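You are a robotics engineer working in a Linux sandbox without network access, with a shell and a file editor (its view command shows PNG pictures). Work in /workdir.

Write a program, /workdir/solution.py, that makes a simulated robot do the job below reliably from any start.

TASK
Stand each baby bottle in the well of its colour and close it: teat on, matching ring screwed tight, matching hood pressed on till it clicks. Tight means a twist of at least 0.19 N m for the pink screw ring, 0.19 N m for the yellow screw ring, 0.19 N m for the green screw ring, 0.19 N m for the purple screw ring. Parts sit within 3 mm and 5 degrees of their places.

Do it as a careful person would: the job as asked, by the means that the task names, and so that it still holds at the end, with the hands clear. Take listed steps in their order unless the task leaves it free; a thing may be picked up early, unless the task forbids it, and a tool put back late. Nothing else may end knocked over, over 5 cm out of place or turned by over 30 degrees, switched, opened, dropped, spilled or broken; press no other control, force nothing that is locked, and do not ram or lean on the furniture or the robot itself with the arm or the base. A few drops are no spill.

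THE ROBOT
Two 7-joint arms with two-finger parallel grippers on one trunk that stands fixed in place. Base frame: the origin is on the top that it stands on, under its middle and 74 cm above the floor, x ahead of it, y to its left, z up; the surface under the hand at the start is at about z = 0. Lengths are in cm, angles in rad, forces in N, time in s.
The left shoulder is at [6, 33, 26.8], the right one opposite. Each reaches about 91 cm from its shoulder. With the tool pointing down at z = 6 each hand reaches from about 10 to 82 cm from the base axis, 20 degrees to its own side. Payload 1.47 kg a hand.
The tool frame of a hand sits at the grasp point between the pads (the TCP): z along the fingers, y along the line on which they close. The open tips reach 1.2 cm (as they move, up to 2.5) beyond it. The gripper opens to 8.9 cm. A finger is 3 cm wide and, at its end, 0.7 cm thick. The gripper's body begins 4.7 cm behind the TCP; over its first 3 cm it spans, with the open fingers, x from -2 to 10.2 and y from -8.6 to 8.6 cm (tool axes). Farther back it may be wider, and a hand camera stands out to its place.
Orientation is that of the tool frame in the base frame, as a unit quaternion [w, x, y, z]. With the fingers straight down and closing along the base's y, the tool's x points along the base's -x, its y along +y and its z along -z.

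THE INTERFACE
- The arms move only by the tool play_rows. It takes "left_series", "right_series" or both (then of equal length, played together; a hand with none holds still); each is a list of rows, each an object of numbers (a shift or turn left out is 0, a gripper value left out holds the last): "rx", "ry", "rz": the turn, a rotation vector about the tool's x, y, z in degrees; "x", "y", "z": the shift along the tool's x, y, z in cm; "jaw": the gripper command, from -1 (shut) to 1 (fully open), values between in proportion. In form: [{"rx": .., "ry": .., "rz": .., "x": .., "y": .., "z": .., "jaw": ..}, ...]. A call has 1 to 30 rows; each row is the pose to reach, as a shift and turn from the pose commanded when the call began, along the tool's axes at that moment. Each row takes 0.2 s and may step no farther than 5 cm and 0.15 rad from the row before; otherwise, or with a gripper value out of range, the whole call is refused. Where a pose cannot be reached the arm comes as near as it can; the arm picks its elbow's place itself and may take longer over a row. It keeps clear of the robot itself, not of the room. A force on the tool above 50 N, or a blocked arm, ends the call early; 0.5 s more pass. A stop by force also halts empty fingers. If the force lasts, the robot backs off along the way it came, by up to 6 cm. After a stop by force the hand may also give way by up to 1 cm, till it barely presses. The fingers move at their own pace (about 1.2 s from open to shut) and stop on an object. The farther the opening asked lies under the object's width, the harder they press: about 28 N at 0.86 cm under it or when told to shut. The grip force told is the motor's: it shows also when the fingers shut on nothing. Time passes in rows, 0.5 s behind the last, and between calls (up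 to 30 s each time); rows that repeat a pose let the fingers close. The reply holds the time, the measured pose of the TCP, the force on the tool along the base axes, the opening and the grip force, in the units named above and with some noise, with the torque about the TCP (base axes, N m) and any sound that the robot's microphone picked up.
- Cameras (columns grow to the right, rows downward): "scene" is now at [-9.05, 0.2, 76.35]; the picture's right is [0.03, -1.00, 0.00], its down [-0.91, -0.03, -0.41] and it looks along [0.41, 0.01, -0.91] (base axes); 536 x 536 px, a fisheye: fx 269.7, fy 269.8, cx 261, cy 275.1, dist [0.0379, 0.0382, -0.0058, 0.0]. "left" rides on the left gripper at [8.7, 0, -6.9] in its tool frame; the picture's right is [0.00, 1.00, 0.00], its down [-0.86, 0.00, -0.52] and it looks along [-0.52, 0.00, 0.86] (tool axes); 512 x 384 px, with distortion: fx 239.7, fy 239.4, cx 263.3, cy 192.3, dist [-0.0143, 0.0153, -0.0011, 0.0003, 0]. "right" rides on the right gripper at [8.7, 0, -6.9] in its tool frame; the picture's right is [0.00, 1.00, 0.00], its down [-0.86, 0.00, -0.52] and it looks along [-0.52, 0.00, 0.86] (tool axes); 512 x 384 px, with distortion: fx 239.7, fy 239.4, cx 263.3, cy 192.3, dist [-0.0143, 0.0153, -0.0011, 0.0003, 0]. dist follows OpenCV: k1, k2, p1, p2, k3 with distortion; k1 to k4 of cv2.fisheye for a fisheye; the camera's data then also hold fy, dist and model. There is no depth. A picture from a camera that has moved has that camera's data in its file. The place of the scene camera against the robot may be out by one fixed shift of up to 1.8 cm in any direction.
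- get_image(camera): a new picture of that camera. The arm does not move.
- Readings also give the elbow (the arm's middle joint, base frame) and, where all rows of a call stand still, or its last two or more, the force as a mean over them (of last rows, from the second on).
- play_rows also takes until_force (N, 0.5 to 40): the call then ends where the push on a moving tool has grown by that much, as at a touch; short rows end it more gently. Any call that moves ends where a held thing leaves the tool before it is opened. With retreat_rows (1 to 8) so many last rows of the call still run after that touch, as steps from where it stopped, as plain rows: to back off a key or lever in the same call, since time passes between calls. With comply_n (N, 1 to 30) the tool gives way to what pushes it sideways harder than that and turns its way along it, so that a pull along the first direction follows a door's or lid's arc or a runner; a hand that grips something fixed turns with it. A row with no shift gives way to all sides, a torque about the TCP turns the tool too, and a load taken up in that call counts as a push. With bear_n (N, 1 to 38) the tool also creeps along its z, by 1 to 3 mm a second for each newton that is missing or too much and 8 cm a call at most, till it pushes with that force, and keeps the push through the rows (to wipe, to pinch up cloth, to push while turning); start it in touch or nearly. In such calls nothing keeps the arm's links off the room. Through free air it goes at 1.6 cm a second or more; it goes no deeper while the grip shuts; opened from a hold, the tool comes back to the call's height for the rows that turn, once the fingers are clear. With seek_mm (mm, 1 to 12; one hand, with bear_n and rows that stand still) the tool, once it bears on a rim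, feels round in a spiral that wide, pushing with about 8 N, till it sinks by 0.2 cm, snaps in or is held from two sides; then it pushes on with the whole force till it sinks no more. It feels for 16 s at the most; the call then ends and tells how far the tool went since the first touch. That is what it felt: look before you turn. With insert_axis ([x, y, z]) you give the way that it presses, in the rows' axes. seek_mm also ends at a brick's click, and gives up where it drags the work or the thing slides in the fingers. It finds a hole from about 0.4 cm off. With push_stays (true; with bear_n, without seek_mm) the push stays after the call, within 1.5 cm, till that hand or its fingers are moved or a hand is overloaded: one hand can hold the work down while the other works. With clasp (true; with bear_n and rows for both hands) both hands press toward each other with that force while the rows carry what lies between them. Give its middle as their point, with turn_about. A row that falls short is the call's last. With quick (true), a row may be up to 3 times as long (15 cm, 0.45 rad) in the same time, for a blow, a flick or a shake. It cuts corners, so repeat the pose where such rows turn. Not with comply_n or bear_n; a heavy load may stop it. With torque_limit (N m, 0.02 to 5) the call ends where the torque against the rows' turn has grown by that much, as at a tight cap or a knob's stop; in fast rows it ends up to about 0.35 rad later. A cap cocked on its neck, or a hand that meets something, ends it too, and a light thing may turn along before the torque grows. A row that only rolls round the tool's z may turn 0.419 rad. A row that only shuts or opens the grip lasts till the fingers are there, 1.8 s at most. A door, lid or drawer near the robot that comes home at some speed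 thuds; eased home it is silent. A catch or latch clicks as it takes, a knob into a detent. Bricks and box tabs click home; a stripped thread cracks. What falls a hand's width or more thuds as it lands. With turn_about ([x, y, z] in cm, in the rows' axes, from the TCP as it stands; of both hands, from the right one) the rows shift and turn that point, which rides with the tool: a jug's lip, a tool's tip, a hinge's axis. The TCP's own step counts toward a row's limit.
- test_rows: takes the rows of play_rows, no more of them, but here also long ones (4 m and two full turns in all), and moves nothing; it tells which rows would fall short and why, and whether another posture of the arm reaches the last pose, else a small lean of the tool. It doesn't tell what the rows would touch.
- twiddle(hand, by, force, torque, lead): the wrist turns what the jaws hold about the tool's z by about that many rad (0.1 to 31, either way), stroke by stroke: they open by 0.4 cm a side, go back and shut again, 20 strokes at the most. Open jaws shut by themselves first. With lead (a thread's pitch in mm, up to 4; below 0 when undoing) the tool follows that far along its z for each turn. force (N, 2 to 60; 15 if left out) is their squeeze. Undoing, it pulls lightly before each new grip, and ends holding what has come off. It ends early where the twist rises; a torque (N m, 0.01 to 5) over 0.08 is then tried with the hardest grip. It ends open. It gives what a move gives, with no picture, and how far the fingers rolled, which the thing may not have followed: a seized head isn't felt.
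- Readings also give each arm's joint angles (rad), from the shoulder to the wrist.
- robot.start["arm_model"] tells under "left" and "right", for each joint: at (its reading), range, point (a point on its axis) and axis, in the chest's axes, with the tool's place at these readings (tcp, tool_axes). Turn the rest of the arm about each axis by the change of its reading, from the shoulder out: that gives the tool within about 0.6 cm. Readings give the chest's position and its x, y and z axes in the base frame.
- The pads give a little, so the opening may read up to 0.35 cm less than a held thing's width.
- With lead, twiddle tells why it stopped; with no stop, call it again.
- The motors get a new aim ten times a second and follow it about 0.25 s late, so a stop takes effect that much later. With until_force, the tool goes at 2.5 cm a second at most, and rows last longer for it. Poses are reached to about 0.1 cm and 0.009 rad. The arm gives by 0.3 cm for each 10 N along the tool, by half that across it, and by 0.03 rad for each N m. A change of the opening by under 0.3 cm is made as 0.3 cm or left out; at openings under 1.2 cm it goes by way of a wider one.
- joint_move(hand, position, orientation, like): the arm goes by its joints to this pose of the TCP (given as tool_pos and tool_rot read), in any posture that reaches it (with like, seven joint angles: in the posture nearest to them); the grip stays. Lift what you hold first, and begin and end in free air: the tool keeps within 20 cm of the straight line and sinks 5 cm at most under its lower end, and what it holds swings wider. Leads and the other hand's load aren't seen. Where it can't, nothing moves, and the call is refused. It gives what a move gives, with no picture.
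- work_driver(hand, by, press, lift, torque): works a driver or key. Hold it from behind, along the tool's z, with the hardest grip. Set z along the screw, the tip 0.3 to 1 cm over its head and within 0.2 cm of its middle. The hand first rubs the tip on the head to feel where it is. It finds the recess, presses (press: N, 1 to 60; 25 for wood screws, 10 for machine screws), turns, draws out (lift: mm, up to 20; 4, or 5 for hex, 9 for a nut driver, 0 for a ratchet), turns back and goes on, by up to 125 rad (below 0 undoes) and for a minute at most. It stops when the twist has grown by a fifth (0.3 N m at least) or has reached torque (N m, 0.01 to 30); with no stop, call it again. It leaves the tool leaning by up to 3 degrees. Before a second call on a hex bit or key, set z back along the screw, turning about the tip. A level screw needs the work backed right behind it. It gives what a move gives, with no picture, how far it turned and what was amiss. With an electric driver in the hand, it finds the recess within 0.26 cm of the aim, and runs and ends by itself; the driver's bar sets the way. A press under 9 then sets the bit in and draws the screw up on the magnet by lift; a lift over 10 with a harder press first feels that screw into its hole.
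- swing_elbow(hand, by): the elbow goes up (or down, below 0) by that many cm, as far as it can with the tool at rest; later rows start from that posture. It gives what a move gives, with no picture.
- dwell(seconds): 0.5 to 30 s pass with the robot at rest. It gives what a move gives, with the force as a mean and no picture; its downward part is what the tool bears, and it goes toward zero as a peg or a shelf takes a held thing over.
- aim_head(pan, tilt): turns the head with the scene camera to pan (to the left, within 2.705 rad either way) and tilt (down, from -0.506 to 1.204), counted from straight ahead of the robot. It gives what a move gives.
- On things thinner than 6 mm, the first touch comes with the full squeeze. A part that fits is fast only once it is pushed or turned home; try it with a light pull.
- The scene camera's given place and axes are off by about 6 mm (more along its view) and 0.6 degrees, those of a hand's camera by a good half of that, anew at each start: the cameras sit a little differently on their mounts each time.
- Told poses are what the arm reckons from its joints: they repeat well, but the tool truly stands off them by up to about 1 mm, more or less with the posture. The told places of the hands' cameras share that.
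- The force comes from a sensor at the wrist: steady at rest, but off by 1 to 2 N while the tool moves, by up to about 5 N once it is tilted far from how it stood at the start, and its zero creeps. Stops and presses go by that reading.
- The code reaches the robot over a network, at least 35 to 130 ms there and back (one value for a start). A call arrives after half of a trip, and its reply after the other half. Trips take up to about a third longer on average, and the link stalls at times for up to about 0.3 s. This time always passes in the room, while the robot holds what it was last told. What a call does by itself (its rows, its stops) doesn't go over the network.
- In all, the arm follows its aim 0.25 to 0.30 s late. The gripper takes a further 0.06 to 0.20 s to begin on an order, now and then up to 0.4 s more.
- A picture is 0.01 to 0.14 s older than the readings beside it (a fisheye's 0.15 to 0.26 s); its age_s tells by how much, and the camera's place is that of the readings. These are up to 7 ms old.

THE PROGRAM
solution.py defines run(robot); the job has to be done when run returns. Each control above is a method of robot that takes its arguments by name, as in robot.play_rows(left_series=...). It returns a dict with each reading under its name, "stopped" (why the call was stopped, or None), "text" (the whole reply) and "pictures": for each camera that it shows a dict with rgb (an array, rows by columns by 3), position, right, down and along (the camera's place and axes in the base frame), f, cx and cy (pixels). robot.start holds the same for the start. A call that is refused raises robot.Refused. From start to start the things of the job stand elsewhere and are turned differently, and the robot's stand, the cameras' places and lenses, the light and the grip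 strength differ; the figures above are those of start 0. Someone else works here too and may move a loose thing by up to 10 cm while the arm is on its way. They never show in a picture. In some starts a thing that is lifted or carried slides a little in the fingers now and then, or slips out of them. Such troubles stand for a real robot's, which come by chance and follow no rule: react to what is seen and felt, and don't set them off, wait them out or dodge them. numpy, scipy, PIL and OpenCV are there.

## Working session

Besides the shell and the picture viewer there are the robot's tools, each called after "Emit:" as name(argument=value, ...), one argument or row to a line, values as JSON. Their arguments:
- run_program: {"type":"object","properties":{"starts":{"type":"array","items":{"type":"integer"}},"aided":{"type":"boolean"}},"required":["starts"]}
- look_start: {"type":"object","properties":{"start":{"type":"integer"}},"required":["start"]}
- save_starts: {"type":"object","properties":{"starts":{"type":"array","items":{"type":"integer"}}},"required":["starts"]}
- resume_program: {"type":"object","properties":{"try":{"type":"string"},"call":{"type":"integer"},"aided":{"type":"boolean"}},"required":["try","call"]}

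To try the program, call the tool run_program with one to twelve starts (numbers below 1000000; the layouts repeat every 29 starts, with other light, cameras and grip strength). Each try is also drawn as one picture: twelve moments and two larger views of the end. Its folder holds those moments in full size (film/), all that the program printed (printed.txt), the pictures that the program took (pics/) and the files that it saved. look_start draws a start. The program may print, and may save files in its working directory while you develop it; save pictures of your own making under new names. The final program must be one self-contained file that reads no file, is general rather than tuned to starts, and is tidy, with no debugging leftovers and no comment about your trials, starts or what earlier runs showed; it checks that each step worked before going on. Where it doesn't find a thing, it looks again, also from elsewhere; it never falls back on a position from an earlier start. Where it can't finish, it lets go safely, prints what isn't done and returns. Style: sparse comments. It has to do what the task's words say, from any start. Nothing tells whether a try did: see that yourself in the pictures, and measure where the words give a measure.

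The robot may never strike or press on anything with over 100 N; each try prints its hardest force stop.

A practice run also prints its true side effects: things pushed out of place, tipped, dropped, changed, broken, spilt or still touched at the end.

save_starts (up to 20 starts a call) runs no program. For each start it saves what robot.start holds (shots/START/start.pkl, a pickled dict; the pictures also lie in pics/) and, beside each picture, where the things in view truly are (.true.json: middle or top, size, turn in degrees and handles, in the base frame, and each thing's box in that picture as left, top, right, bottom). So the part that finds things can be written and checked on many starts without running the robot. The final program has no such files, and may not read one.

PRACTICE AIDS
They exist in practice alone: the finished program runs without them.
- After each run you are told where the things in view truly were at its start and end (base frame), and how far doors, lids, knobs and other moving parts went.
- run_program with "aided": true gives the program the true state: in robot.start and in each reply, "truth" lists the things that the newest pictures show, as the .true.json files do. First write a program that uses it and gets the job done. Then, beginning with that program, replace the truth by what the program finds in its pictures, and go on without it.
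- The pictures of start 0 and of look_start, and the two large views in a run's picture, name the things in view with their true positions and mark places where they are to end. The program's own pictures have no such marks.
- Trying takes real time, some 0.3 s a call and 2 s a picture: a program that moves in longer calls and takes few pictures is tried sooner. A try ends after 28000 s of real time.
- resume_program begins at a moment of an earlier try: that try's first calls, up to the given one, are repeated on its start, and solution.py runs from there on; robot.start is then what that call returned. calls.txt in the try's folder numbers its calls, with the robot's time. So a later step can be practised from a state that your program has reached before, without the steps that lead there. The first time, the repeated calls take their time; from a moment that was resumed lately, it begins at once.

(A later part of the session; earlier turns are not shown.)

```bash
cd /workdir; ls; wc -l src/*; cat mk.sh; cat src/1_base.py src/2_vision.py
```

```text
ba.py
ba2.py
cam.py
data.py
ds.py
e1.py
e2.py
e3.py
e4.py
e5.py
e6.py
ed.py
ev.py
ih.py
layouts.pkl
lg.py
lib0.py
m21.pkl
m21b.pkl
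mk.sh
mont.py
new1.txt
new2.txt
nt.sh
obs.pkl
old1.txt
old2.txt
pics
pix.pkl
q1.py
q2.py
q3.py
q4.py
runs
shots
solution.py
solution_dev021.py
src
src_v2
start0
summ.py
t1.py
t2.py
t3.py
t4.py
t5.py
t6.py
t7.py
t8.py
t9.py
v
vt.py
   89 src/1_base.py
  292 src/2_vision.py
  144 src/3_space.py
  136 src/4_arm.py
  159 src/5_plan.py
  156 src/6_job.py
  392 src/7_work.py
   42 src/dev.py
 1410 total
#!/bin/bash
cd /workdir; cat src/[1-9]_*.py $1 src/dev.py > solution.py; python3 -c "import solution"
"""Stands four baby bottles in their wells and closes each with teat, screw ring and hood.

Lengths are in cm, forces in N and torques in N m. A part's place is the middle of its foot.
"""
from copy import copy
from dataclasses import dataclass, field
from functools import reduce
from itertools import islice

import cv2
import numpy as np
from scipy.optimize import least_squares
from scipy.spatial.transform import Rotation, Slerp

UP, LEVEL = np.eye(3)[2], np.eye(3)[:2]
COLOURS = ("pink", "yellow", "green", "purple")
HUES = {"pink": (296, 364), "yellow": (38, 72), "green": (82, 205), "purple": (226, 292), "amber": (20, 62),
        "table": (195, 232)}
TABLE_TINT, TABLE_HUE = np.array([0.71, 1.0, 1.44]), 216

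# Outlines as (radius, height above the foot).
PROFILES = {
    "bottle": np.array([(2.42, 0.0), (2.68, 0.4), (2.68, 9.2), (2.1, 11.6)]),
    "teat": np.array([(1.5, 0.0), (2.1, 0.5), (2.1, 0.72), (0.55, 3.8), (0.36, 4.3)]),
    "ring": np.array([(2.72, 0.0), (2.78, 1.25), (2.44, 1.76)]),
    "hood": np.array([(2.72, 0.0), (2.58, 3.46), (2.4, 3.92), (1.48, 4.5)]),
}
BAND_RADIUS, BAND = 2.72, (7.28, 8.6)
RIM = (2.8, 3.78)
RACK_TOP, WELL_FLOOR, WELL_PITCH = 3.4, 0.8, 8.8
CARD = (19.3, 42.0, 26.5)

# How far the fingertips reach past the TCP, by opening.
REACH = ([3.0, 4.2, 5.5, 7.0, 8.9], [2.5, 2.39, 2.18, 1.86, 1.24])
FULL_OPEN = 8.9


def unit(v):
    return v / (np.linalg.norm(v, axis=-1, keepdims=True) + 1e-12)


def dot(a, b):
    return np.sum(a * b, axis=-1, keepdims=True)


def ramp(x, low, high):
    return np.clip((x - low) / (high - low), 0, 1)


def wrap(angle):
    return (angle + np.pi) % (2 * np.pi) - np.pi


def turn(vector):
    return Rotation.from_rotvec(vector).as_matrix()


def turn_of(matrix):
    return Rotation.from_matrix(matrix).as_rotvec()


def level(angle):
    return np.array([np.cos(angle), np.sin(angle), 0.0])


def pointing_down(yaw, lean=0.0):
    """Tool axes with the camera towards yaw; a positive lean swings the fingers away from the camera's side."""
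    x = level(yaw)
    return np.c_[x, np.cross(-UP, x), -UP] @ turn([0, -lean, 0])


def reach(width):
    return float(np.interp(width, *REACH))


def box(x, y, z, step=1.5):
    """Points on the faces of a box."""
    axes = [np.linspace(a, b, int(np.ceil(abs(b - a) / step)) + 1) for a, b in (x, y, z)]
    points = np.stack(np.meshgrid(*axes), -1).reshape(-1, 3)
    return points[((points == points.min(0)) | (points == points.max(0))).any(1)]


def finger_shapes(width):
    """For each finger, points on its blade and knuckle in the tool frame."""
    half, tip = width / 2, reach(width)
    finger = np.r_[box((-1.5, 1.5), (half, half + 0.8), (tip, tip - 1.3)),
                   box((-1.6, 1.6), (half, half + 1.4), (tip - 2.5, tip - 4.5), 2.0),
                   box((-1.6, 1.6), (half, half + 4.2), (tip - 5.5, -8.5), 2.2)]
    return finger, finger * [1, -1, 1]


# ---------------------------------------------------------------- pictures

class View:
    """A hand camera's picture as colour maps, with NaN where the hand hides the scene."""

    def __init__(self, picture, tool, width, gains, mount):
        self.picture, self.tool, self.width = picture, tool, width
        u, _, v = np.linalg.svd(np.array([picture["right"], picture["down"], picture["along"]], float))
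        self.told_axes = u @ v
        self.set_mount(mount)
        hue, sat, val = cv2.split(cv2.cvtColor(
            cv2.GaussianBlur(picture["rgb"].astype(np.float32) * np.float32(gains), (0, 0), 0.6), cv2.COLOR_RGB2HSV))
        hue = np.where(hue < 12, hue + 360, hue)
        # Table, greys and amber lie on one line of tints; the other colours are told by their distance from it.
        aside = np.abs(sat * np.sin(np.radians(hue - TABLE_HUE)))
        vivid, distinct = ramp(sat, 0.13, 0.3) * ramp(sat * val, 5, 12), ramp(aside, 0.06, 0.2) * ramp(aside * val, 2, 6)
        self.colours = {name: (vivid if name in ("amber", "yellow", "table") else distinct)
                        * ramp(hue, low - 5, low + 5) * ramp(hue, high + 5, high - 5) for name, (low, high) in HUES.items()}
        self.colours["pale"] = ramp(sat, 0.38, 0.22) * ramp(val, 35, 60)
        self.mask_hand()

    def set_mount(self, mount):
        """mount: the camera's shift, turn and zoom against what it is told to be."""
        self.eye = np.array(self.picture["position"], float) + mount[:3] @ self.told_axes
        self.axes = turn(mount[3:6]) @ self.told_axes
        self.focal = np.array([self.picture["f"], self.picture["fy"]]) * (1 + mount[6])

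    def mask_hand(self):
        hidden = np.zeros(self.picture["rgb"].shape[:2], np.uint8)
        hidden[int(0.9 * len(hidden)):] = 1
        position, axes = self.tool
        for finger in finger_shapes(self.width):
            pixels = self.project(position + finger @ axes.T)
            cv2.fillConvexPoly(hidden, cv2.convexHull(np.int32(np.clip(pixels, -2000, 2000))), 1)
        self.maps = {name: np.float32(np.where(hidden, np.nan, values)) for name, values in self.colours.items()}

    def without(self, *shapes):
        """The same view with these convex shapes hidden too."""
        hidden = np.zeros(self.picture["rgb"].shape[:2], np.uint8)
        for shape in shapes:
            cv2.fillConvexPoly(hidden, cv2.convexHull(np.int32(np.clip(self.project(shape), -2000, 2000))), 1)
        view = copy(self)
        view.maps = {name: np.where(hidden, np.float32("nan"), values) for name, values in self.maps.items()}
        return view

    def project(self, points):
        local = (points - self.eye) @ self.axes.T
        x, y = np.moveaxis(local[..., :2] / np.maximum(local[..., 2:], 0.5), -1, 0)
        k1, k2, p1, p2, k3 = self.picture["dist"]
        r2 = np.minimum(x * x + y * y, 4)
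        gain = 1 + r2 * (k1 + r2 * (k2 + r2 * k3))
        bent = np.stack([x * gain + 2 * p1 * x * y + p2 * (r2 + 2 * x * x),
                         y * gain + 2 * p2 * x * y + p1 * (r2 + 2 * y * y)], -1)
        return bent * self.focal + [self.picture["cx"], self.picture["cy"]]

    def sample(self, colour, points):
        pixels = np.float32(np.nan_to_num(self.project(points), nan=-9.0)).reshape(-1, 2)
        rows = np.resize(pixels, (len(pixels) // 1024 + 1, 1024, 2))
        values = cv2.remap(self.maps[colour], rows, None, cv2.INTER_LINEAR, borderValue=np.nan)
        return values.ravel()[:len(pixels)].reshape(points.shape[:-1])


def tone(colour):
    """The colour map that shows a part; teats and yellow parts share one."""
    return "amber" if colour in (None, "yellow") else colour


def white_gains(pictures):
    """Gains that give the table top its own tint."""
    pixels = np.concatenate([p["rgb"][:240:4, ::4].reshape(-1, 3) for p in pictures]).astype(np.float32)
    hue, sat, _ = cv2.cvtColor(pixels[None], cv2.COLOR_RGB2HSV)[0].T
    table = pixels[(hue > 195) & (hue < 240) & (sat > 0.25)]
    if len(table) < 500:
        return np.ones(3)
    return np.clip(TABLE_TINT / np.median(table / table[:, 1:2], axis=0), 0.8, 1.25)


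# ---------------------------------------------------------------- outlines
# Each outline is a set of edge points with outward normals square to the line of sight, for many poses at once.

def silhouette(profile, foot, axis, eye, count):
    radius, height = profile.T
    sight = unit(foot + axis * height.mean() - eye)
    side = unit(np.cross(sight, axis + [1e-4, 2e-4, 0]))
    angles = np.linspace(0, 2 * np.pi, count, endpoint=False)[:, None]
    normals = ways = np.cos(angles) * side + np.sin(angles) * np.cross(sight, side)
    for _ in range(3):
        along = dot(normals, axis)
        radial = normals - along * axis
        corner = np.argmax(np.linalg.norm(radial, axis=-1, keepdims=True) * radius + along * height, axis=-1)
        points = foot + axis * height[corner, None] + unit(radial) * radius[corner, None]
        normals = unit(ways - sight * dot(ways, points - eye) / dot(sight, points - eye))
    return points, normals


def near_side(radius, foot, axis, eye, shares):
    """Directions round a cylinder; shares of -1 and 1 are the ends of the side that the eye sees."""
    towards = eye - foot - axis * dot(eye - foot, axis)
    distance = np.linalg.norm(towards, axis=-1, keepdims=True)
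    angles = np.arccos(radius / np.where(distance > 1.3 * radius, distance, np.nan)) * np.array(shares)[:, None]
    return np.cos(angles) * unit(towards) + np.sin(angles) * np.cross(axis, unit(towards))


def circle_edge(radius, height, radial, outward, foot, axis, eye):
    """Points of a circle, their normals, and how far a step along `outward` is foreshortened."""
    points = foot + axis * height + radial * radius
    normals = unit(np.cross(np.cross(axis, radial), points - eye))
    scale = dot(normals, outward)
    return points, normals * np.sign(scale), np.abs(scale)


def outlines(kind, colour, foot, axis, eye, count):
    """A list of (colour map, points, normals, depth of the coloured area behind each point)."""
    foot, axis = foot[:, None], np.broadcast_to(axis, foot.shape)[:, None]
    if kind == "well":
        angles = np.linspace(0, 2 * np.pi, count, endpoint=False)
        radial = np.c_[np.cos(angles), np.sin(angles), 0 * angles]
        edges = [circle_edge(r, 0, radial, sign * radial, foot, axis, eye) for r, sign in zip(RIM, (-1, 1))]
        points, normals, scale = (np.concatenate(e, 1) for e in zip(*edges))
        return [(colour, points, normals, scale * (RIM[1] - RIM[0]))]
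    points, normals = silhouette(PROFILES[kind], foot, axis, eye, count)
    if kind != "bottle":
        return [(tone(colour), points, normals, 0 * points[..., :1] + 1.0)]
    radial = near_side(BAND_RADIUS, foot, axis, eye, np.linspace(-0.8, 0.8, count // 2))
    edges = [circle_edge(BAND_RADIUS, h, radial, sign * axis, foot, axis, eye) for h, sign in zip(BAND, (-1, 1))]
    ends = near_side(BAND_RADIUS, foot, axis, eye, np.repeat([-1, 1], count // 8))
    heights = np.tile(np.linspace(BAND[0] + 0.4, BAND[1] - 0.4, count // 8), 2)[:, None]
    edges.append((foot + axis * heights + ends * BAND_RADIUS, ends, 0 * ends[..., :1] + 0.3))
    band = [np.concatenate(e, 1) for e in zip(*edges)]
    return [(tone(colour), band[0], band[1], band[2] * (BAND[1] - BAND[0])),
            ("pale", points, normals, 0 * points[..., :1] + 1.0)]


def match(view, kind, colour, feet, axes=UP, slack=0.45):
    """For each pose, how well its outline shows (0 to 1) and which share of it is in view."""
    scores, shares = [], []
    for name, points, normals, depth in outlines(kind, colour, feet, axes, view.eye, 16):
        inside = view.sample(name, points - normals * np.minimum(slack, depth / 2))
        edge = inside * (1 - view.sample(name, points + normals * slack))
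        seen = np.isfinite(edge).sum(1)
        scores.append(np.nansum(edge, 1) / np.maximum(seen, 1))
        shares.append(seen / edge.shape[1])
    if kind == "well":
        return scores[0], shares[0]
    sight = feet + axes * PROFILES[kind][-1, 1] - view.eye
    slant = np.linalg.norm(np.cross(unit(sight), axes), axis=1)
    if kind == "bottle":
        band, body = scores
        clear = ramp(slant * view.focal[0] * (BAND[1] - BAND[0]) / np.linalg.norm(sight, axis=1), 3, 6)
        return clear * band * (0.6 + 0.6 * body) + (1 - clear) * (0.65 * body + 0.35 * band), shares[1]
    middle = np.nan_to_num(view.sample(name, feet + axes * (1.0 if kind == "ring" else 2.0)), nan=0.5)
    wrong = middle * ramp(slant, 0.85, 0.7) if kind == "ring" else 1 - middle
    return scores[0] * (1 - 0.4 * wrong), shares[0]


def evidence(views, kind, colour, feet, axes=UP, slack=0.45):
    """Support over several views; a view in which the thing is hidden counts only a little against it."""
    total = np.zeros(len(feet))
    for view in views:
        score, share = match(view, kind, colour, feet, axes, slack)
        total += np.maximum(score - 0.45, -0.12) * ramp(share, 0.35, 0.8)
    return total


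def grid(centre, half, step):
    """Points on a level rectangle."""
    x, y = (np.arange(-h, h + step / 2, step) for h in np.broadcast_to(half, 2))
    return centre + np.stack(np.meshgrid(x, y, [0.0]), -1).reshape(-1, 3)


def search(views, kind, colour, feet, axes=UP, count=1):
    """The best few well separated poses, as (evidence, foot, axis)."""
    axes = np.broadcast_to(axes, feet.shape)
    name = colour if kind == "well" else tone(colour)
    height, spread, least = {"well": (0, 3.3, 2.5), "bottle": (np.mean(BAND), 2.6, 0.25)}.get(kind, (1.0, 1.8, 2))
    probes = (feet + axes * height)[:, None] + spread * np.array([level(a) for a in range(6)])
    likely = np.max([np.nansum(view.sample(name, probes), 1) for view in views], 0) > least
    feet, axes = feet[likely], axes[likely]
    total = np.concatenate([evidence(views, kind, colour, feet[i:i + 4000], axes[i:i + 4000])
                            for i in range(0, len(feet), 4000)] + [[]])
    found = []
    while len(found) < count and len(total) and total.max() > 0:
        best = total.argmax()
        found.append((total[best], feet[best], axes[best]))
        total[np.linalg.norm(feet - feet[best], axis=1) < 3.5] = 0
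    return found


def edge_offsets(view, name, points, normals, depth, span):
    """How far along each normal the colour really ends, and how clear that edge is."""
    steps = np.linspace(-1, 1, 17) * span
    gap = np.minimum(0.2, depth[:, None] / 2)
    line = points[:, None] + normals[:, None] * steps[:, None]
    drop = view.sample(name, line - normals[:, None] * gap) - view.sample(name, line + normals[:, None] * gap)
    drop = np.nan_to_num(drop)
    best = np.argmax(drop - 0.15 * np.abs(steps) / span, 1)
    clarity = drop[np.arange(len(drop)), best]
    near = np.abs(steps - steps[best, None]) <= 2 * gap[..., 0]
    weights = np.maximum(drop - 0.5 * clarity[:, None], 0) * near + 1e-9
    return (weights * steps).sum(1) / weights.sum(1), ramp(clarity, 0.25, 0.7)


def fit(views, kind, colour, foot, axis, shifts, pivots=(), about=None, squash=np.eye(3), clear_foot=False):
    """Fits the outline to the pictures, free to shift along `shifts` and to turn about `pivots`.

    Each of these is as long as the error that may be expected. `squash` deforms a soft part about its foot.
    A bottle is fitted by its band and, with `clear_foot`, by its foot too.
    Returns the foot, the axis and the share of the outline in view that lies on an edge.
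    """
    shifts, pivots = np.reshape(shifts, (-1, 3)), np.reshape(pivots, (-1, 3))
    about, unsquash = foot if about is None else about, np.linalg.inv(squash)
    moved = np.zeros(len(shifts) + len(pivots) + 1)
    for span in (0.7, 0.5, 0.35, 0.25, 0.25):
        rows = []
        edges = [(view, *edge) for view in views
                 for edge in outlines(kind, colour, foot[None], axis, foot + unsquash @ (view.eye - foot), 64)]
        for view, name, points, normals, depth in edges:
            points, normals = foot + (points[0] - foot) @ squash, unit(normals[0] @ unsquash)
            seen = np.isfinite(view.sample(name, points + span * normals))
            if name == "pale":
                seen &= clear_foot & ((points - foot) @ axis < 1)
            points, normals = points[seen], normals[seen]
            offsets, weights = edge_offsets(view, name, points, normals, depth[0, seen], span)
            blur = np.linalg.norm(points - view.eye, axis=1) * 0.5 / view.focal[0]
            rows.append(np.c_[normals @ shifts.T, np.cross(points - about, normals) @ pivots.T, blur,
                              offsets - blur * moved[-1], weights])
        rows = np.concatenate(rows)
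        slopes, offsets, weights = rows[:, :-2], rows[:, -2], rows[:, -1]
        step = np.zeros(len(moved))
        for tolerance in (span, span / 2, span / 4):
            trust = 100 * weights / (1 + ((offsets - slopes @ step) / tolerance) ** 2) ** 2
            step = np.linalg.solve(slopes.T * trust @ slopes + np.eye(len(step)), slopes.T * trust @ offsets - moved)
        moved += step
        shift, spin = step[:len(shifts)] @ shifts, turn(step[len(shifts):-1] @ pivots)
        foot, axis, about = about + shift + spin @ (foot - about), spin @ axis, about + shift
    on_edge = (weights > 0.3) & (np.abs(offsets - slopes @ step) < 0.12)
    return foot, axis, on_edge.sum() / max(len(rows), 24)


def calibrate(views, wells):
    """The camera's mount and the wells' places that explain several views of the rack."""
    middle = np.mean(list(wells.values()), 0)
    along = np.linalg.svd(np.array(list(wells.values())) - middle)[2][0]
    order = sorted(wells, key=lambda colour: wells[colour] @ along)

    def layout(pose):
        return {colour: np.r_[pose[:2], RACK_TOP] + level(pose[2]) * WELL_PITCH * (i - 1.5)
                for i, colour in enumerate(order)}

    def misfit(values):
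        places = layout(values[7:])
        for view in views:
            view.set_mount(values[:7])
        errors = [(view.project(places[colour]) - pixel) * weight for view, colour, pixel, weight in sightings]
        return np.concatenate(errors + [values[:7] / [0.5, 0.5, 0.5, 0.01, 0.01, 0.01, 0.005]])

    values = np.r_[np.zeros(7), middle[:2], np.arctan2(along[1], along[0])]
    for half in (2.0, 0.5):
        sightings = []
        for view in views:
            view.set_mount(values[:7])
            view.mask_hand()
            for colour, place in layout(values[7:]).items():
                for _, start, _ in search([view], "well", colour, grid(place, half, 0.25)):
                    found, _, quality = fit([view], "well", colour, start, UP, LEVEL)
                    if quality > 0.5 and match(view, "well", colour, found[None])[1][0] > 0.7:
                        sightings.append((view, colour, view.project(found), 2.5 * quality))
        if len(sightings) < 6:
            return None
        values = least_squares(misfit, values, loss="soft_l1", f_scale=2.0, x_scale="jac").x
    error = np.median(np.abs(misfit(values)[:-7]))
    debug("calibration", len(sightings), "sightings, error", error, values)
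    return (values[:7], layout(values[7:])) if error < 2.0 else None


def find_card(views):
    """The folded leaflet that stands behind the parts: its middle and the way it faces, or None."""
    sides = np.linspace(0.04, 0.5, 6)[:, None] * [CARD[0] / 2, 0, CARD[2]]
    front = np.linspace(-0.47, 0.47, 14)[:, None] * [0, CARD[1], 0]
    points = np.r_[front, sides + [0, CARD[1] / 2, 0], sides - [0, CARD[1] / 2, 0]] - [CARD[0] / 2, 0, 0]
    inward = np.repeat([unit(np.array([CARD[0] / 2, 0, CARD[2]])) * 2, [0, -1, 0], [0, 1, 0]], [14, 6, 6], 0)
    outward = np.repeat([[-1.2, 0, 0], [0, 1, 0], [0, -1, 0]], [14, 6, 6], 0)
    feet, best = grid(np.array([58.0, 0, 0]), (14, 55), 1.0)[:, None], (0.8, None)
    for yaw in np.radians(np.arange(-30, 31, 3)):
        inner, outer = (feet + (points + step) @ turn(UP * yaw).T for step in (inward, outward))
        total = sum(np.nansum(view.sample("pale", inner) * view.sample("table", outer), 1) for view in views) / 26
        if total.max() > best[0]:
            best = (total.max(), (feet[total.argmax(), 0], yaw))
    debug("card", best)
    return best[1]
```

```bash
cd /workdir; cat src/3_space.py src/4_arm.py
```

```text
# ---------------------------------------------------------------- what is in the way

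@dataclass(eq=False)
class Part:
    kind: str
    colour: str | None
    foot: np.ndarray
    axis: np.ndarray = field(default_factory=UP.copy)
    home: str | None = None

    def __str__(self):
        return f"{self.colour} {self.kind}" if self.colour else self.kind

    @property
    def radius(self):
        return PROFILES[self.kind][:, 0].max()

    @property
    def height(self):
        return PROFILES[self.kind][:, 1].max()

    def distance(self, points):
        offset = points - self.foot
        along = offset @ self.axis
        across = np.sqrt(np.abs(np.einsum("...i,...i", offset, offset) - along ** 2))
        corners = PROFILES[self.kind]
        widest = corners[:, 0].argmax()
        radius = np.interp(along, corners[widest:, 1], corners[widest:, 0])
        return outside(across - radius, np.abs(along - self.height / 2) - self.height / 2)

    def shell(self):
        """Points round the part."""
        side = unit(np.cross(self.axis, [0.3, 0.5, 0.2]))
        ring = np.array([turn(self.axis * a) @ side for a in np.arange(12) * np.pi / 6])
        return np.concatenate([self.foot + self.axis * h + ring * r for r, h in PROFILES[self.kind]])


def outside(*gaps):
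    """Distance to a solid, from the distances to its pairs of faces."""
    return np.sqrt(sum(np.maximum(gap, 0) ** 2 for gap in gaps)) + np.minimum(reduce(np.maximum, gaps), 0)


def post_distance(points, centre, radius, top):
    return outside(np.hypot(points[..., 0] - centre[0], points[..., 1] - centre[1]) - radius, points[..., 2] - top)


def hand_shape(width):
    """Points on the hand and wrist in the tool frame."""
    circle = np.array([level(a) for a in np.arange(12) * np.pi / 6])
    return np.concatenate([*finger_shapes(width),
                           box((-2.4, 3.0), (-5, 5), (-4.3, -8), 2.5), box((-3.8, 3.8), (-5, 5), (-10, -15), 2.5),
                           box((-6.0, -3.0), (-2.6, 2.6), (-7.8, -11.6)), box((7.4, 11.3), (-1.6, 1.6), (-6, -9.8)),
                           box((4.0, 7.0), (-1.6, 1.6), (-9, -13), 2.0),
                           circle * 4.5 - UP * 18, circle * 4.5 - UP * 22])


@dataclass
class Room:
    """The things on the table, as far as they have been seen."""
    parts: list = field(default_factory=list)
    wells: dict = field(default_factory=dict)
    card: tuple | None = None

    def distance(self, points, ignore=()):
        far = max([68.0] + [part.foot[0] + 7 for part in self.parts])
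        gaps = [far - points[..., 0]]
        low, high = points.reshape(-1, 3).min(0) - 6, points.reshape(-1, 3).max(0) + 6
        for part in self.parts:
            ends = np.array([part.foot, part.foot + part.axis * part.height])
            if part not in ignore and (ends.max(0) > low).all() and (ends.min(0) < high).all():
                gaps.append(part.distance(points))
        if self.wells:
            gaps.append(self.rack_distance(points))
        if self.card:
            foot, yaw = self.card
            deep, wide = np.abs((points - foot) @ level(yaw)), np.abs((points - foot) @ level(yaw + np.pi / 2))
            slope = unit(np.array([CARD[2], CARD[0] / 2]))
            gaps.append(outside(wide - CARD[1] / 2, (deep - CARD[0] / 2) * slope[0] + points[..., 2] * slope[1],
                                points[..., 2] - CARD[2]) - 0.7)
        return reduce(np.minimum, gaps)

    def rack_distance(self, points):
        wells = np.array(list(self.wells.values()))
        middle = wells.mean(0)
        along = np.linalg.svd(wells - middle)[2][0]
        offset = points - middle
        lengthwise, across = np.abs(offset @ along), np.abs(offset @ np.cross(UP, along))
        return np.minimum(outside(lengthwise - 2 * WELL_PITCH - 0.1, across - WELL_PITCH / 2, points[..., 2] - RACK_TOP),
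                          outside(lengthwise - 2 * WELL_PITCH - 2.2, across - 1.5, points[..., 2] - 2.0))


class Chain:
    """An arm's kinematics, for many postures at once."""

    # Joints 2 to 6 to start from. The first fold keeps joint 3; the others keep joint 5 and reach close to the base.
    FOLDS = np.array([(-0.3, 0, 2.3, 0, 1.2), (-0.3, -0.8, 2.8, 2.6, -0.4), (-0.3, 0.8, 2.8, -2.6, -0.4)])

    def __init__(self, model, chest):
        self.at, self.limits = np.array(model["at"]), np.array(model["range"])
        self.points, self.axes = np.array(model["point"]) + chest, unit(np.array(model["axis"]))
        self.tcp = np.array(model["tcp"]) + chest
        self.tool = Rotation.from_matrix(np.array(model["tool_axes"]).T).as_matrix()
        self.base = self.points[0] * [1, 1, 0]

    def forward(self, joints):
        spins = turn((self.axes * (joints - self.at)[..., None]).reshape(-1, 3)).reshape(-1, 7, 3, 3)
        frame, shift, points, axes = np.eye(3)[None].repeat(len(joints), 0), 0, [], []
        for point, axis, spin in zip(self.points, self.axes, spins.swapaxes(0, 1)):
            points.append(frame @ point + shift)
            axes.append(frame @ axis)
            frame = frame @ spin
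            shift = points[-1] - frame @ point
        return frame @ self.tcp + shift, frame @ self.tool, np.stack(points, 1), np.stack(axes, 1)

    def heading(self, places):
        return np.arctan2(places[..., 1] - self.base[1], places[..., 0] - self.base[0])

    def solve(self, places, frames, folds, joints=None):
        """Joints for each pose and fold, and whether they reach it."""
        free = np.arange(7) != np.where(folds == 0, 2, 4)[:, None]
        if joints is None:
            joints = np.zeros((len(places), 7))
            joints[:, 0] = self.heading(places) * self.axes[0, 2] - self.FOLDS[folds, 1]
            joints[:, 1:6] = self.FOLDS[folds]
            _, tool, _, axes = self.forward(joints)
            joints[:, 6] = np.arctan2(dot(np.cross(tool[..., 0], frames[..., 0]), axes[:, 6]),
                                      dot(tool[..., 0], frames[..., 0]))[:, 0]
        low, high = self.limits.T + [[0.08], [-0.08]]
        for _ in range(16):
            tcp, tool, points, axes = self.forward(joints)
            error = np.c_[(places - tcp) / 30, np.cross(tool, frames, axis=1).sum(2) / 2]
            slopes = np.concatenate([np.cross(axes, tcp[:, None] - points) / 30, axes], 2) * free[..., None]
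            step = (slopes @ np.linalg.solve(slopes.swapaxes(1, 2) @ slopes + 3e-4 * np.eye(6), error[..., None]))[..., 0]
            joints = joints + step / np.maximum(1, np.abs(step).max(1, keepdims=True) / 0.3)
            joints = np.c_[np.clip(joints[:, :6], low[:6], high[:6]), wrap(joints[:, 6])]
        return joints, (np.linalg.norm(error, axis=1) < 0.005) & (np.abs(joints[:, 6]) < high[6] - 0.1)

    def links(self, joints):
        """Points along the middle of the upper arm, the forearm and the wrist."""
        points = self.forward(joints)[2]
        shares = np.linspace(0, 1, 6)[:, None]
        return [points[:, a, None] + shares * (points[:, b] - points[:, a])[:, None] for a, b in ((1, 3), (3, 5), (5, 6))]


# ---------------------------------------------------------------- one arm

class Setback(Exception):
    """A step did not go as it should."""


def jaw(width):
    return {} if width is None else {"jaw": float(np.clip(2 * width / FULL_OPEN - 1, -1, 1))}


class Arm:
    def __init__(self, robot, side):
        self.robot, self.side = robot, side
        self.chain = Chain(robot.start["arm_model"][side], np.array(robot.start["chest position"]))
        self.outward = np.sign(self.chain.base[1])
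        self.mount, self.gains = np.zeros(7), white_gains([robot.start["pictures"][side]])
        self.wells, self.parked, self.clicked = {}, None, False
        self.read(robot.start)
        self.aim = self.place

    def read(self, reply):
        def value(name):
            return np.array(reply[f"{self.side}_{name}"], float)

        self.place, self.frame = value("tool_pos"), Rotation.from_quat(np.roll(value("tool_rot"), -1)).as_matrix()
        self.joints, self.force, self.torque = value("joint angles"), value("ft_force"), value("torque")
        self.width, self.squeeze = float(value("grip_width")), float(value("grip_force"))
        self.stopped, self.text = reply.get("stopped"), reply.get("text", "")
        self.clicked |= any(line.startswith("heard") and ("snap" in line or "click" in line) for line in self.text.splitlines())
        return reply

    def look(self):
        picture = self.robot.get_image(camera=self.side)["pictures"][self.side]
        return View(picture, (self.place, self.frame), self.width, self.gains, self.mount)

    def rows(self, poses, width=None):
        rows, last = [], np.zeros(3)
        for place, frame in poses:
            spin = turn_of(self.frame.T @ frame)
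            last = min(spin, spin - 2 * np.pi * unit(spin), key=lambda option: np.linalg.norm(option - last))
            values = np.r_[(place - self.aim) @ self.frame, np.degrees(last)]
            rows.append(dict(zip(("x", "y", "z", "rx", "ry", "rz"), values.tolist()), **jaw(width)))
        return rows

    def play(self, rows, **options):
        """Rows count from the pose last commanded, which the hand only comes near; `aim` keeps track of it."""
        aim = self.aim + self.frame @ [rows[-1].get(name, 0.0) for name in "xyz"]
        self.read(self.robot.play_rows(**{f"{self.side}_series": rows}, **options))
        plain = not self.stopped and np.linalg.norm(aim - self.place) < 0.25
        self.aim = self.place + 0.6 * plain * (aim - self.place)

    def line(self, place, frame, step):
        spin = turn_of(self.frame.T @ frame)
        count = int(max(np.linalg.norm(place - self.aim) / step, np.linalg.norm(spin) / 0.13)) + 1
        return [(self.aim + (place - self.aim) * s, self.frame @ turn(spin * s))
                for s in np.arange(1, count + 1) / count]

    def follow(self, poses, width=None, **options):
        """Plays the poses; False if the hand was stopped on the way."""
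        while poses:
            count = 1
            while count < min(len(poses), 30) and np.linalg.norm(turn_of(self.frame.T @ poses[count][1])) < 2.9:
                count += 1
            self.play(self.rows(poses[:count], width), **options)
            if self.stopped:
                return False
            poses = poses[count:]
        return True

    def can_follow(self, poses):
        rows = self.rows(poses[::-1][::len(poses) // 30 + 1][::-1])
        reply = self.robot.test_rows(**{f"{self.side}_series": rows})
        debug("test", reply["text"][:300])
        return not reply.get(f"{self.side} hand would fall short")

    def move(self, place, frame=None, width=None, step=3.0, **options):
        """A straight move that has to get there."""
        frame = self.frame if frame is None else frame
        if not self.follow(self.line(place, frame, step), width, **options):
            raise Setback(f"the {self.side} hand was stopped: {self.stopped}")
        if np.linalg.norm(place - self.place) > 2.5:
            raise Setback(f"the {self.side} hand fell short")

    def settle(self, place, frame):
        """Moves, then takes out what error is left."""
        for tolerance in (0.04, 0.12, 0.15):
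            if np.linalg.norm(place - self.aim) < tolerance and np.linalg.norm(turn_of(self.frame.T @ frame)) < 0.01:
                return
            self.move(place, frame)
        if np.linalg.norm(place - self.place) > 0.3:
            raise Setback(f"the {self.side} hand fell short")

    def rise(self, height, width=None):
        if self.place[2] < height - 0.3:
            self.move(np.r_[self.aim[:2], height], width=width)

    def lower(self, place, force, step=0.5):
        """Goes down to the place; True if it touched something."""
        return not self.follow(self.line(place, self.frame, step), until_force=force)

    def set_jaws(self, width):
        self.play(self.rows([(self.aim, self.frame)] * 2, width))

    def aloft(self, heading):
        return self.chain.base + 48 * level(heading) + UP * 44, pointing_down(heading)

    def swing(self, place, frame, fold=0, joints=None):
        joints, _ = self.chain.solve(place[None], frame[None], np.array([fold]), joints)
        orientation = np.roll(Rotation.from_matrix(frame).as_quat(), 1)
        self.read(self.robot.joint_move(hand=self.side, position=place.tolist(), orientation=orientation.tolist(),
                                        like=joints[0].tolist()))
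        self.aim = self.place
        if self.stopped:
            raise Setback(f"the {self.side} arm was stopped: {self.stopped}")

    def sweep(self, place, frame, fold=0, joints=None):
        """Swings round the base; in quarter turns if it can't be done at once."""
        start, end = self.chain.heading(self.place), self.chain.heading(place)
        try:
            self.swing(place, frame, fold, joints)
        except self.robot.Refused as refusal:
            debug("refused", refusal)
            for heading in np.linspace(start, end, max(int(abs(end - start) / 1.5), 1) + 2)[1:-1]:
                self.swing(*self.aloft(heading))
            self.swing(place, frame, fold, joints)

    def roll(self, angle, step, then=None, **options):
        """Rolls about the tool's z and then, if asked, shuts the jaws to a width."""
        count = max(int(np.ceil(abs(angle) / step)), 1)
        rows = [{"rz": float(np.degrees(angle) * (i + 1) / count)} for i in range(count)]
        self.play((rows + rows[-1:] + [dict(rows[-1], **jaw(then))] * (1 + (then is not None)))[:30], **options)

    def bear(self, force):
        self.play([{"z": 0.0}] * 6, bear_n=force)
```

```bash
cd /workdir; cat src/5_plan.py src/6_job.py
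```

```text
# ---------------------------------------------------------------- choosing how to hold the hand

@dataclass(frozen=True)
class Grip:
    tips: float       # height of the fingertips above the foot
    opening: float
    closing: float
    held: tuple       # the opening read while the part is held
    passes_at: float  # height that the foot keeps on the way to its place
    aims_at: float    # its height for the last look
    rests_at: float   # its height when it has been set down there
    leeway: float     # how much higher it may come to rest
    push: float
    leans: tuple


LEANS = (0, 8, -8, 16, -16, 22, -24, 27, -32, -40)
GRIPS = {
    "bottle": Grip(7.0, 7.2, 0.0, (4.7, 5.7), 6.0, 4.4, WELL_FLOOR, 0.8, 9.0, (0, 8, -8, 16, -16, 22, 28, 35)),
    "teat": Grip(0.9, 5.8, 2.4, (2.45, 4.4), 14.0, 13.1, 11.9, 0.13, 2.5, LEANS),
    "ring": Grip(0.3, 7.0, 0.0, (5.1, 5.9), 17.5, 17.0, 11.85, 0.3, 4.0, LEANS),
    "hood": Grip(1.9, 7.0, 0.0, (4.4, 5.9), 17.5, 17.0, 13.0, 0.3, 4.0, LEANS),
}
HOVER = 21.0


def hold_point(kind, lean):
    """Where an upright part's foot lies in the tool frame, so that the pads' low corner keeps its height."""
    grip = GRIPS[kind]
    crossing = np.array([1.3 * lean, 0, reach(np.mean(grip.held))])
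    height = grip.tips + (1.5 - abs(crossing[0])) * abs(np.sin(lean))
    return crossing - height * UP @ pointing_down(0, lean)


@dataclass
class Stance:
    arm: Arm
    place: np.ndarray
    frame: np.ndarray
    lean: float
    fold: int
    cost: float
    above: np.ndarray
    joints: np.ndarray

    @property
    def roll(self):
        """The last joint's angle, counted about the tool's z."""
        return self.joints[6] * np.sign(self.arm.chain.axes[6] @ self.arm.chain.tool[:, 2])


@dataclass
class Grasp:
    """A part in a hand, with its foot and axis in the tool frame."""
    arm: Arm
    part: Part
    foot: np.ndarray
    axis: np.ndarray

    @property
    def lean(self):
        """The hand's lean at which the part is upright."""
        return np.arctan2(-self.axis[0], -self.axis[2])

    @property
    def holds(self):
        narrow, wide = GRIPS[self.part.kind].held
        return narrow < self.arm.width < wide

    @property
    def pose(self):
        return Part(self.part.kind, self.part.colour, self.arm.place + self.arm.frame @ self.foot, self.arm.frame @ self.axis)

    def upright_at(self, foot):
        """The hand's pose that stands the part there."""
        across = self.arm.frame[:, 1]
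        frame = pointing_down(np.arctan2(across[0], -across[1]), self.lean)
        return foot - frame @ self.foot, frame


def robot_distance(points, arms):
    """Distance to the robot's fixed parts: the arms' bases and the camera's pole."""
    gaps = [post_distance(points, np.zeros(2), 5.5, 7.0), post_distance(points, np.zeros(2), 4.0, 80.0)]
    gaps += [post_distance(points, arm.chain.base, 6.4, 33.0) for arm in arms]
    return reduce(np.minimum, gaps)


def nearness(gap, tight, roomy):
    """A cost that is nothing at a roomy gap, 6 at a tight one and barred below it."""
    return np.where(gap < tight, np.inf, 6 * ramp(gap, roomy, tight) ** 2)


def stances(arm, arms, room, places, frames, leans, width, hover, between=()):
    """Which poses the arm can come down to from the hover height, cheapest first.

    The parts `between` the fingers only have to keep clear of the rest of the hand.
    """
    shape = hand_shape(width)
    hands = places[:, None] + shape @ frames.swapaxes(1, 2)
    cost = nearness(room.distance(hands, between).min(1), 0.2, 2.0) + nearness(hands[..., 2].min(1), 0.1, 0.2)
    cost += nearness(robot_distance(hands, arms).min(1), -0.3, 2.0) + np.abs(leans) / 0.2
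    for part in between:
        cost += nearness(part.distance(hands[:, shape[:, 2] < -4]).min(1), 0.2, 0.8)
    index = np.argsort(cost)[:min(np.isfinite(cost).sum(), 150)]
    if not len(index):
        return []
    index, folds = (a.ravel() for a in np.meshgrid(index, range(len(Chain.FOLDS))))
    places, frames = places[index], frames[index]
    above = np.c_[places[:, :2], np.maximum(places[:, 2] + 3, hover)]
    joints, reached = arm.chain.solve(places, frames, folds)
    joints_above, reached_above = arm.chain.solve(above, frames, folds, joints)
    cost = cost[index] + 4.0 * (folds > 0) + ramp(np.abs(joints[:, 6]), 1.8, 3.0) + ramp(joints[:, 3], 2.9, 3.1)
    cost += ((np.linalg.norm(places - arm.chain.base, axis=1) - 40) / 30) ** 2 + 0.3 * (arm.parked is not None)
    cost[~(reached & reached_above) | (np.abs(joints_above - joints).max(1) > 2)] = np.inf
    other = next(other for other in arms if other is not arm)
    for posture, tcp in ((joints, places), (joints_above, above)):
        upper, fore, wrist = arm.chain.links(posture)
        limbs = np.concatenate([upper[:, 3:], fore, wrist], 1)
        cost += nearness(np.minimum(robot_distance(limbs, arms), room.distance(limbs)).min(1) - 4.5, -1.0, 2.0) / 2
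        cost += ramp(post_distance(limbs, other.chain.base, 0, 45).min(1), 24, 12) / 2
        gap = np.linalg.norm(((upper - tcp[:, None]) @ frames)[:, :, None] - shape[::7], axis=-1).min((1, 2))
        cost += nearness(gap - 6.0, -0.5, 2.0) / 2
    return [Stance(arm, places[i], frames[i], leans[index[i]], folds[i], cost[i], above[i], joints_above[i])
            for i in np.argsort(cost) if np.isfinite(cost[i])]


def stances_round(arm, arms, room, foot, holds, width, hover, between=()):
    """Stances at any yaw round a foot; holds maps each lean to where the foot lies in the tool frame."""
    yaws, leans = (a.ravel() for a in np.meshgrid(np.radians(np.arange(0, 360, 10)), list(holds)))
    frames = np.array([pointing_down(yaw, lean) for yaw, lean in zip(yaws, leans)])
    places = foot - np.array([frame @ holds[lean] for frame, lean in zip(frames, leans)])
    return stances(arm, arms, room, places, frames, leans, width, hover, between)


def varied(choices, count):
    """The first few stances that differ clearly from each other."""
    kept = []
    for stance in choices:
        if all(stance.arm is not k.arm or stance.fold != k.fold or np.linalg.norm(stance.frame - k.frame) > 0.13 * len(kept) ** 0.5
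               for k in kept):
            kept.append(stance)
            if len(kept) == count:
                break
    return kept


def descent(stance):
    return [(place, stance.frame) for place in np.linspace(stance.above, stance.place, 6)[1:]]


def dense(poses, step):
    """The way through the poses in rows of at most this step."""
    places, frames = np.array([p for p, _ in poses]), Rotation.from_matrix([f for _, f in poses])
    lengths = np.maximum(np.linalg.norm(np.diff(places, axis=0), axis=1) / step, (frames[:-1].inv() * frames[1:]).magnitude() / 0.12)
    marks = np.r_[0, np.cumsum(lengths + 1e-6)]
    at = np.linspace(0, marks[-1], int(marks[-1]) + 2)[1:]
    return list(zip(np.array([np.interp(at, marks, c) for c in places.T]).T, Slerp(marks, frames)(at).as_matrix()))


# ---------------------------------------------------------------- the job

SWING_HEIGHT = 34.0
TABLE = (np.array([31.0, 0.0, 0.0]), (37, 88))


class Job:
    def __init__(self, robot):
        self.robot, self.room = robot, Room()
        self.arms = [Arm(robot, side) for side in ("left", "right")]
        self.play = {colour: np.zeros(3) for colour in COLOURS}
        self.done = {colour: 0 for colour in COLOURS}
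        self.grasp, self.snapped = None, set()

    # ------------------------------------------------------------ getting about

    def other(self, arm):
        return self.arms[arm is self.arms[0]]

    def swing(self, arm, place, frame, fold=0, joints=None, busy_at=()):
        """Takes the hand, high above everything, to a pose at least as high."""
        self.withdraw(arm)
        self.park(self.other(arm), place, *busy_at)
        arm.parked = None
        arm.sweep(place, frame, fold, joints)

    def gate(self, arm, place):
        """The high place from which the hand comes down to another."""
        spots = grid(np.r_[place[:2], SWING_HEIGHT], 30, 1.0)
        own, other = (np.linalg.norm((spots - a.chain.base)[:, :2], axis=1) for a in (arm, self.other(arm)))
        fitting = (own > 26) & (own < 60) & (other > 26) & (np.hypot(spots[:, 0], spots[:, 1]) > 20) & (spots[:, 0] > 6)
        return spots[np.argmin(np.linalg.norm(spots - place, axis=1) + 100 * ~fitting)]

    def withdraw(self, arm):
        if arm.place[2] < SWING_HEIGHT - 2:
            arm.rise(HOVER)
            arm.move(self.gate(arm, arm.place), step=4.5)

    def park(self, arm, *places):
        """Turns the arm away from where the other hand is to work."""
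        busy_at = min(places, key=lambda place: np.linalg.norm((place - arm.chain.base)[:2]))
        near = np.linalg.norm((busy_at - arm.chain.base)[:2]) < 34
        away = (arm.outward * arm.chain.heading(2 * arm.chain.base - busy_at)) % (2 * np.pi)
        heading = arm.outward * (np.clip(away, 1.3, 2.85) if near else 1.5)
        if arm.parked is None or near and abs(arm.parked - heading) > 0.2:
            self.withdraw(arm)
            arm.sweep(*arm.aloft(heading))
            arm.parked = heading

    def enter(self, stance, width, onward=(), bound_for=()):
        """Brings the empty hand to the stance's hover height; False if the arm cannot go down and onward from there."""
        arm = stance.arm
        try:
            self.swing(arm, self.gate(arm, stance.place), stance.frame, stance.fold, stance.joints[None],
                       (stance.place, *bound_for))
        except self.robot.Refused as refusal:
            debug("refused", refusal)
            return False
        if not arm.can_follow(arm.line(stance.above, stance.frame, 4.0) + descent(stance) + list(onward)):
            return False
        arm.move(stance.above, stance.frame, width, step=4.0)
        return True

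    # ------------------------------------------------------------ looking round

    def overview(self, arm, headings, radius=36.0):
        views = []
        for heading in np.radians(headings) * arm.outward:
            frame = pointing_down(heading, np.radians(-31))
            self.swing(arm, arm.chain.base + (radius - 3.9) * level(heading) + UP * 37.6, frame)
            views.append(arm.look())
        return views

    def find_wells(self, views):
        feet = grid(TABLE[0] + UP * RACK_TOP, TABLE[1], 0.5)
        found = {colour: search(views, "well", colour, feet) for colour in COLOURS}
        if not all(found.values()):
            return {}
        wells = {colour: hits[0][1] for colour, hits in found.items()}
        gaps = sorted(np.linalg.norm(a - b) for a in wells.values() for b in wells.values())[4::2]
        return wells if np.abs(np.array(gaps) - np.array([1, 1, 1, 2, 2, 3]) * WELL_PITCH).max() < 2.5 else {}

    def calibrate(self, arm):
        wells = np.array(list(self.room.wells.values()))
        out = (wells.mean(0) - arm.chain.base) * [1, 1, 0]
        spot = arm.chain.base + unit(out) * np.clip(np.linalg.norm(out), 26, 48)
        self.swing(arm, spot + UP * SWING_HEIGHT, pointing_down(arm.chain.heading(spot) - 2.3))
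        views = []
        for bearing, height in ((-135, 20), (-45, 29), (45, 20), (135, 29), (90, 24), (0, 20), (-90, 24)):
            frame = pointing_down(arm.chain.heading(spot) + np.radians(bearing))
            if not arm.can_follow(arm.line(spot + UP * height, frame, 3.0)):
                continue
            arm.move(spot + UP * height, frame)
            views.append(arm.look())
            result = calibrate(views, self.room.wells) if len(views) >= 4 else None
            if result:
                arm.mount, arm.wells = result
                return views
        raise Setback(f"the {arm.side} camera does not show the rack clearly")

    def missing(self):
        wanted = [(kind, None if kind == "teat" else colour) for kind in GRIPS for colour in COLOURS]
        for part in self.room.parts:
            wanted.remove((part.kind, part.colour))
        return wanted

    def find_parts(self, views):
        feet, hits, wanted = grid(*TABLE, 0.5), [], self.missing()
        feet = feet[(self.room.rack_distance(feet) > 1.5) & (robot_distance(feet, self.arms) > 1.0)]
        if self.room.card:
            feet = feet[Room(card=self.room.card).distance(feet) > 0]
        views = [view.without(*(part.shell() for part in self.room.parts)) for view in views]
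        for kind, colour in dict.fromkeys(wanted):
            hits += [(score, kind, colour, foot)
                     for score, foot, _ in search(views, kind, colour, feet, count=2 + wanted.count((kind, colour)))]
        for score, kind, colour, foot in sorted(hits, key=lambda hit: -hit[0]):
            if (kind, colour) in wanted and all(np.linalg.norm(foot - part.foot) > 3.8 for part in self.room.parts):
                wanted.remove((kind, colour))
                self.room.parts.append(Part(kind, colour, foot))
                debug("found", kind, colour, foot, score)
            else:
                debug("  rejected", kind, colour, foot, score)
        debug("missing", wanted)

    def survey(self, views=()):
        """Finds all loose parts afresh, looking from more places as long as one is missing."""
        views, placed = list(views), [part for part in self.room.parts if part.home]
        for headings, radius in (((-65, -5, 55), 36), ((-35, 25, 85), 28), ((-50, -10, 30, 70), 52))[bool(views):]:
            if views:
                self.room.parts = placed[:]
                self.find_parts(views)
                if not self.missing():
                    return
            for arm in sorted(self.arms, key=lambda arm: arm.parked is not None):
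                views += self.overview(arm, headings, radius)
        self.room.parts = placed[:]
        self.find_parts(views)

    def prepare(self):
        for arm in self.arms:
            arm.move(np.r_[arm.place[:2], SWING_HEIGHT + 2], width=FULL_OPEN)
        views = {arm: self.overview(arm, (-65, -5, 55)[::order]) for arm, order in zip(self.arms, (1, -1))}
        self.room.wells = self.find_wells(sum(views.values(), []))
        if not self.room.wells:
            raise Setback("the rack was not found")
        for arm in self.arms[::-1]:
            views[arm] += self.calibrate(arm)
            for view in views[arm]:
                view.set_mount(arm.mount)
                view.mask_hand()
        self.room.wells = {colour: np.mean([arm.wells[colour] for arm in self.arms], 0) for colour in COLOURS}
        views = sum(views.values(), [])
        self.room.card = find_card(views)
        self.survey(views)
```

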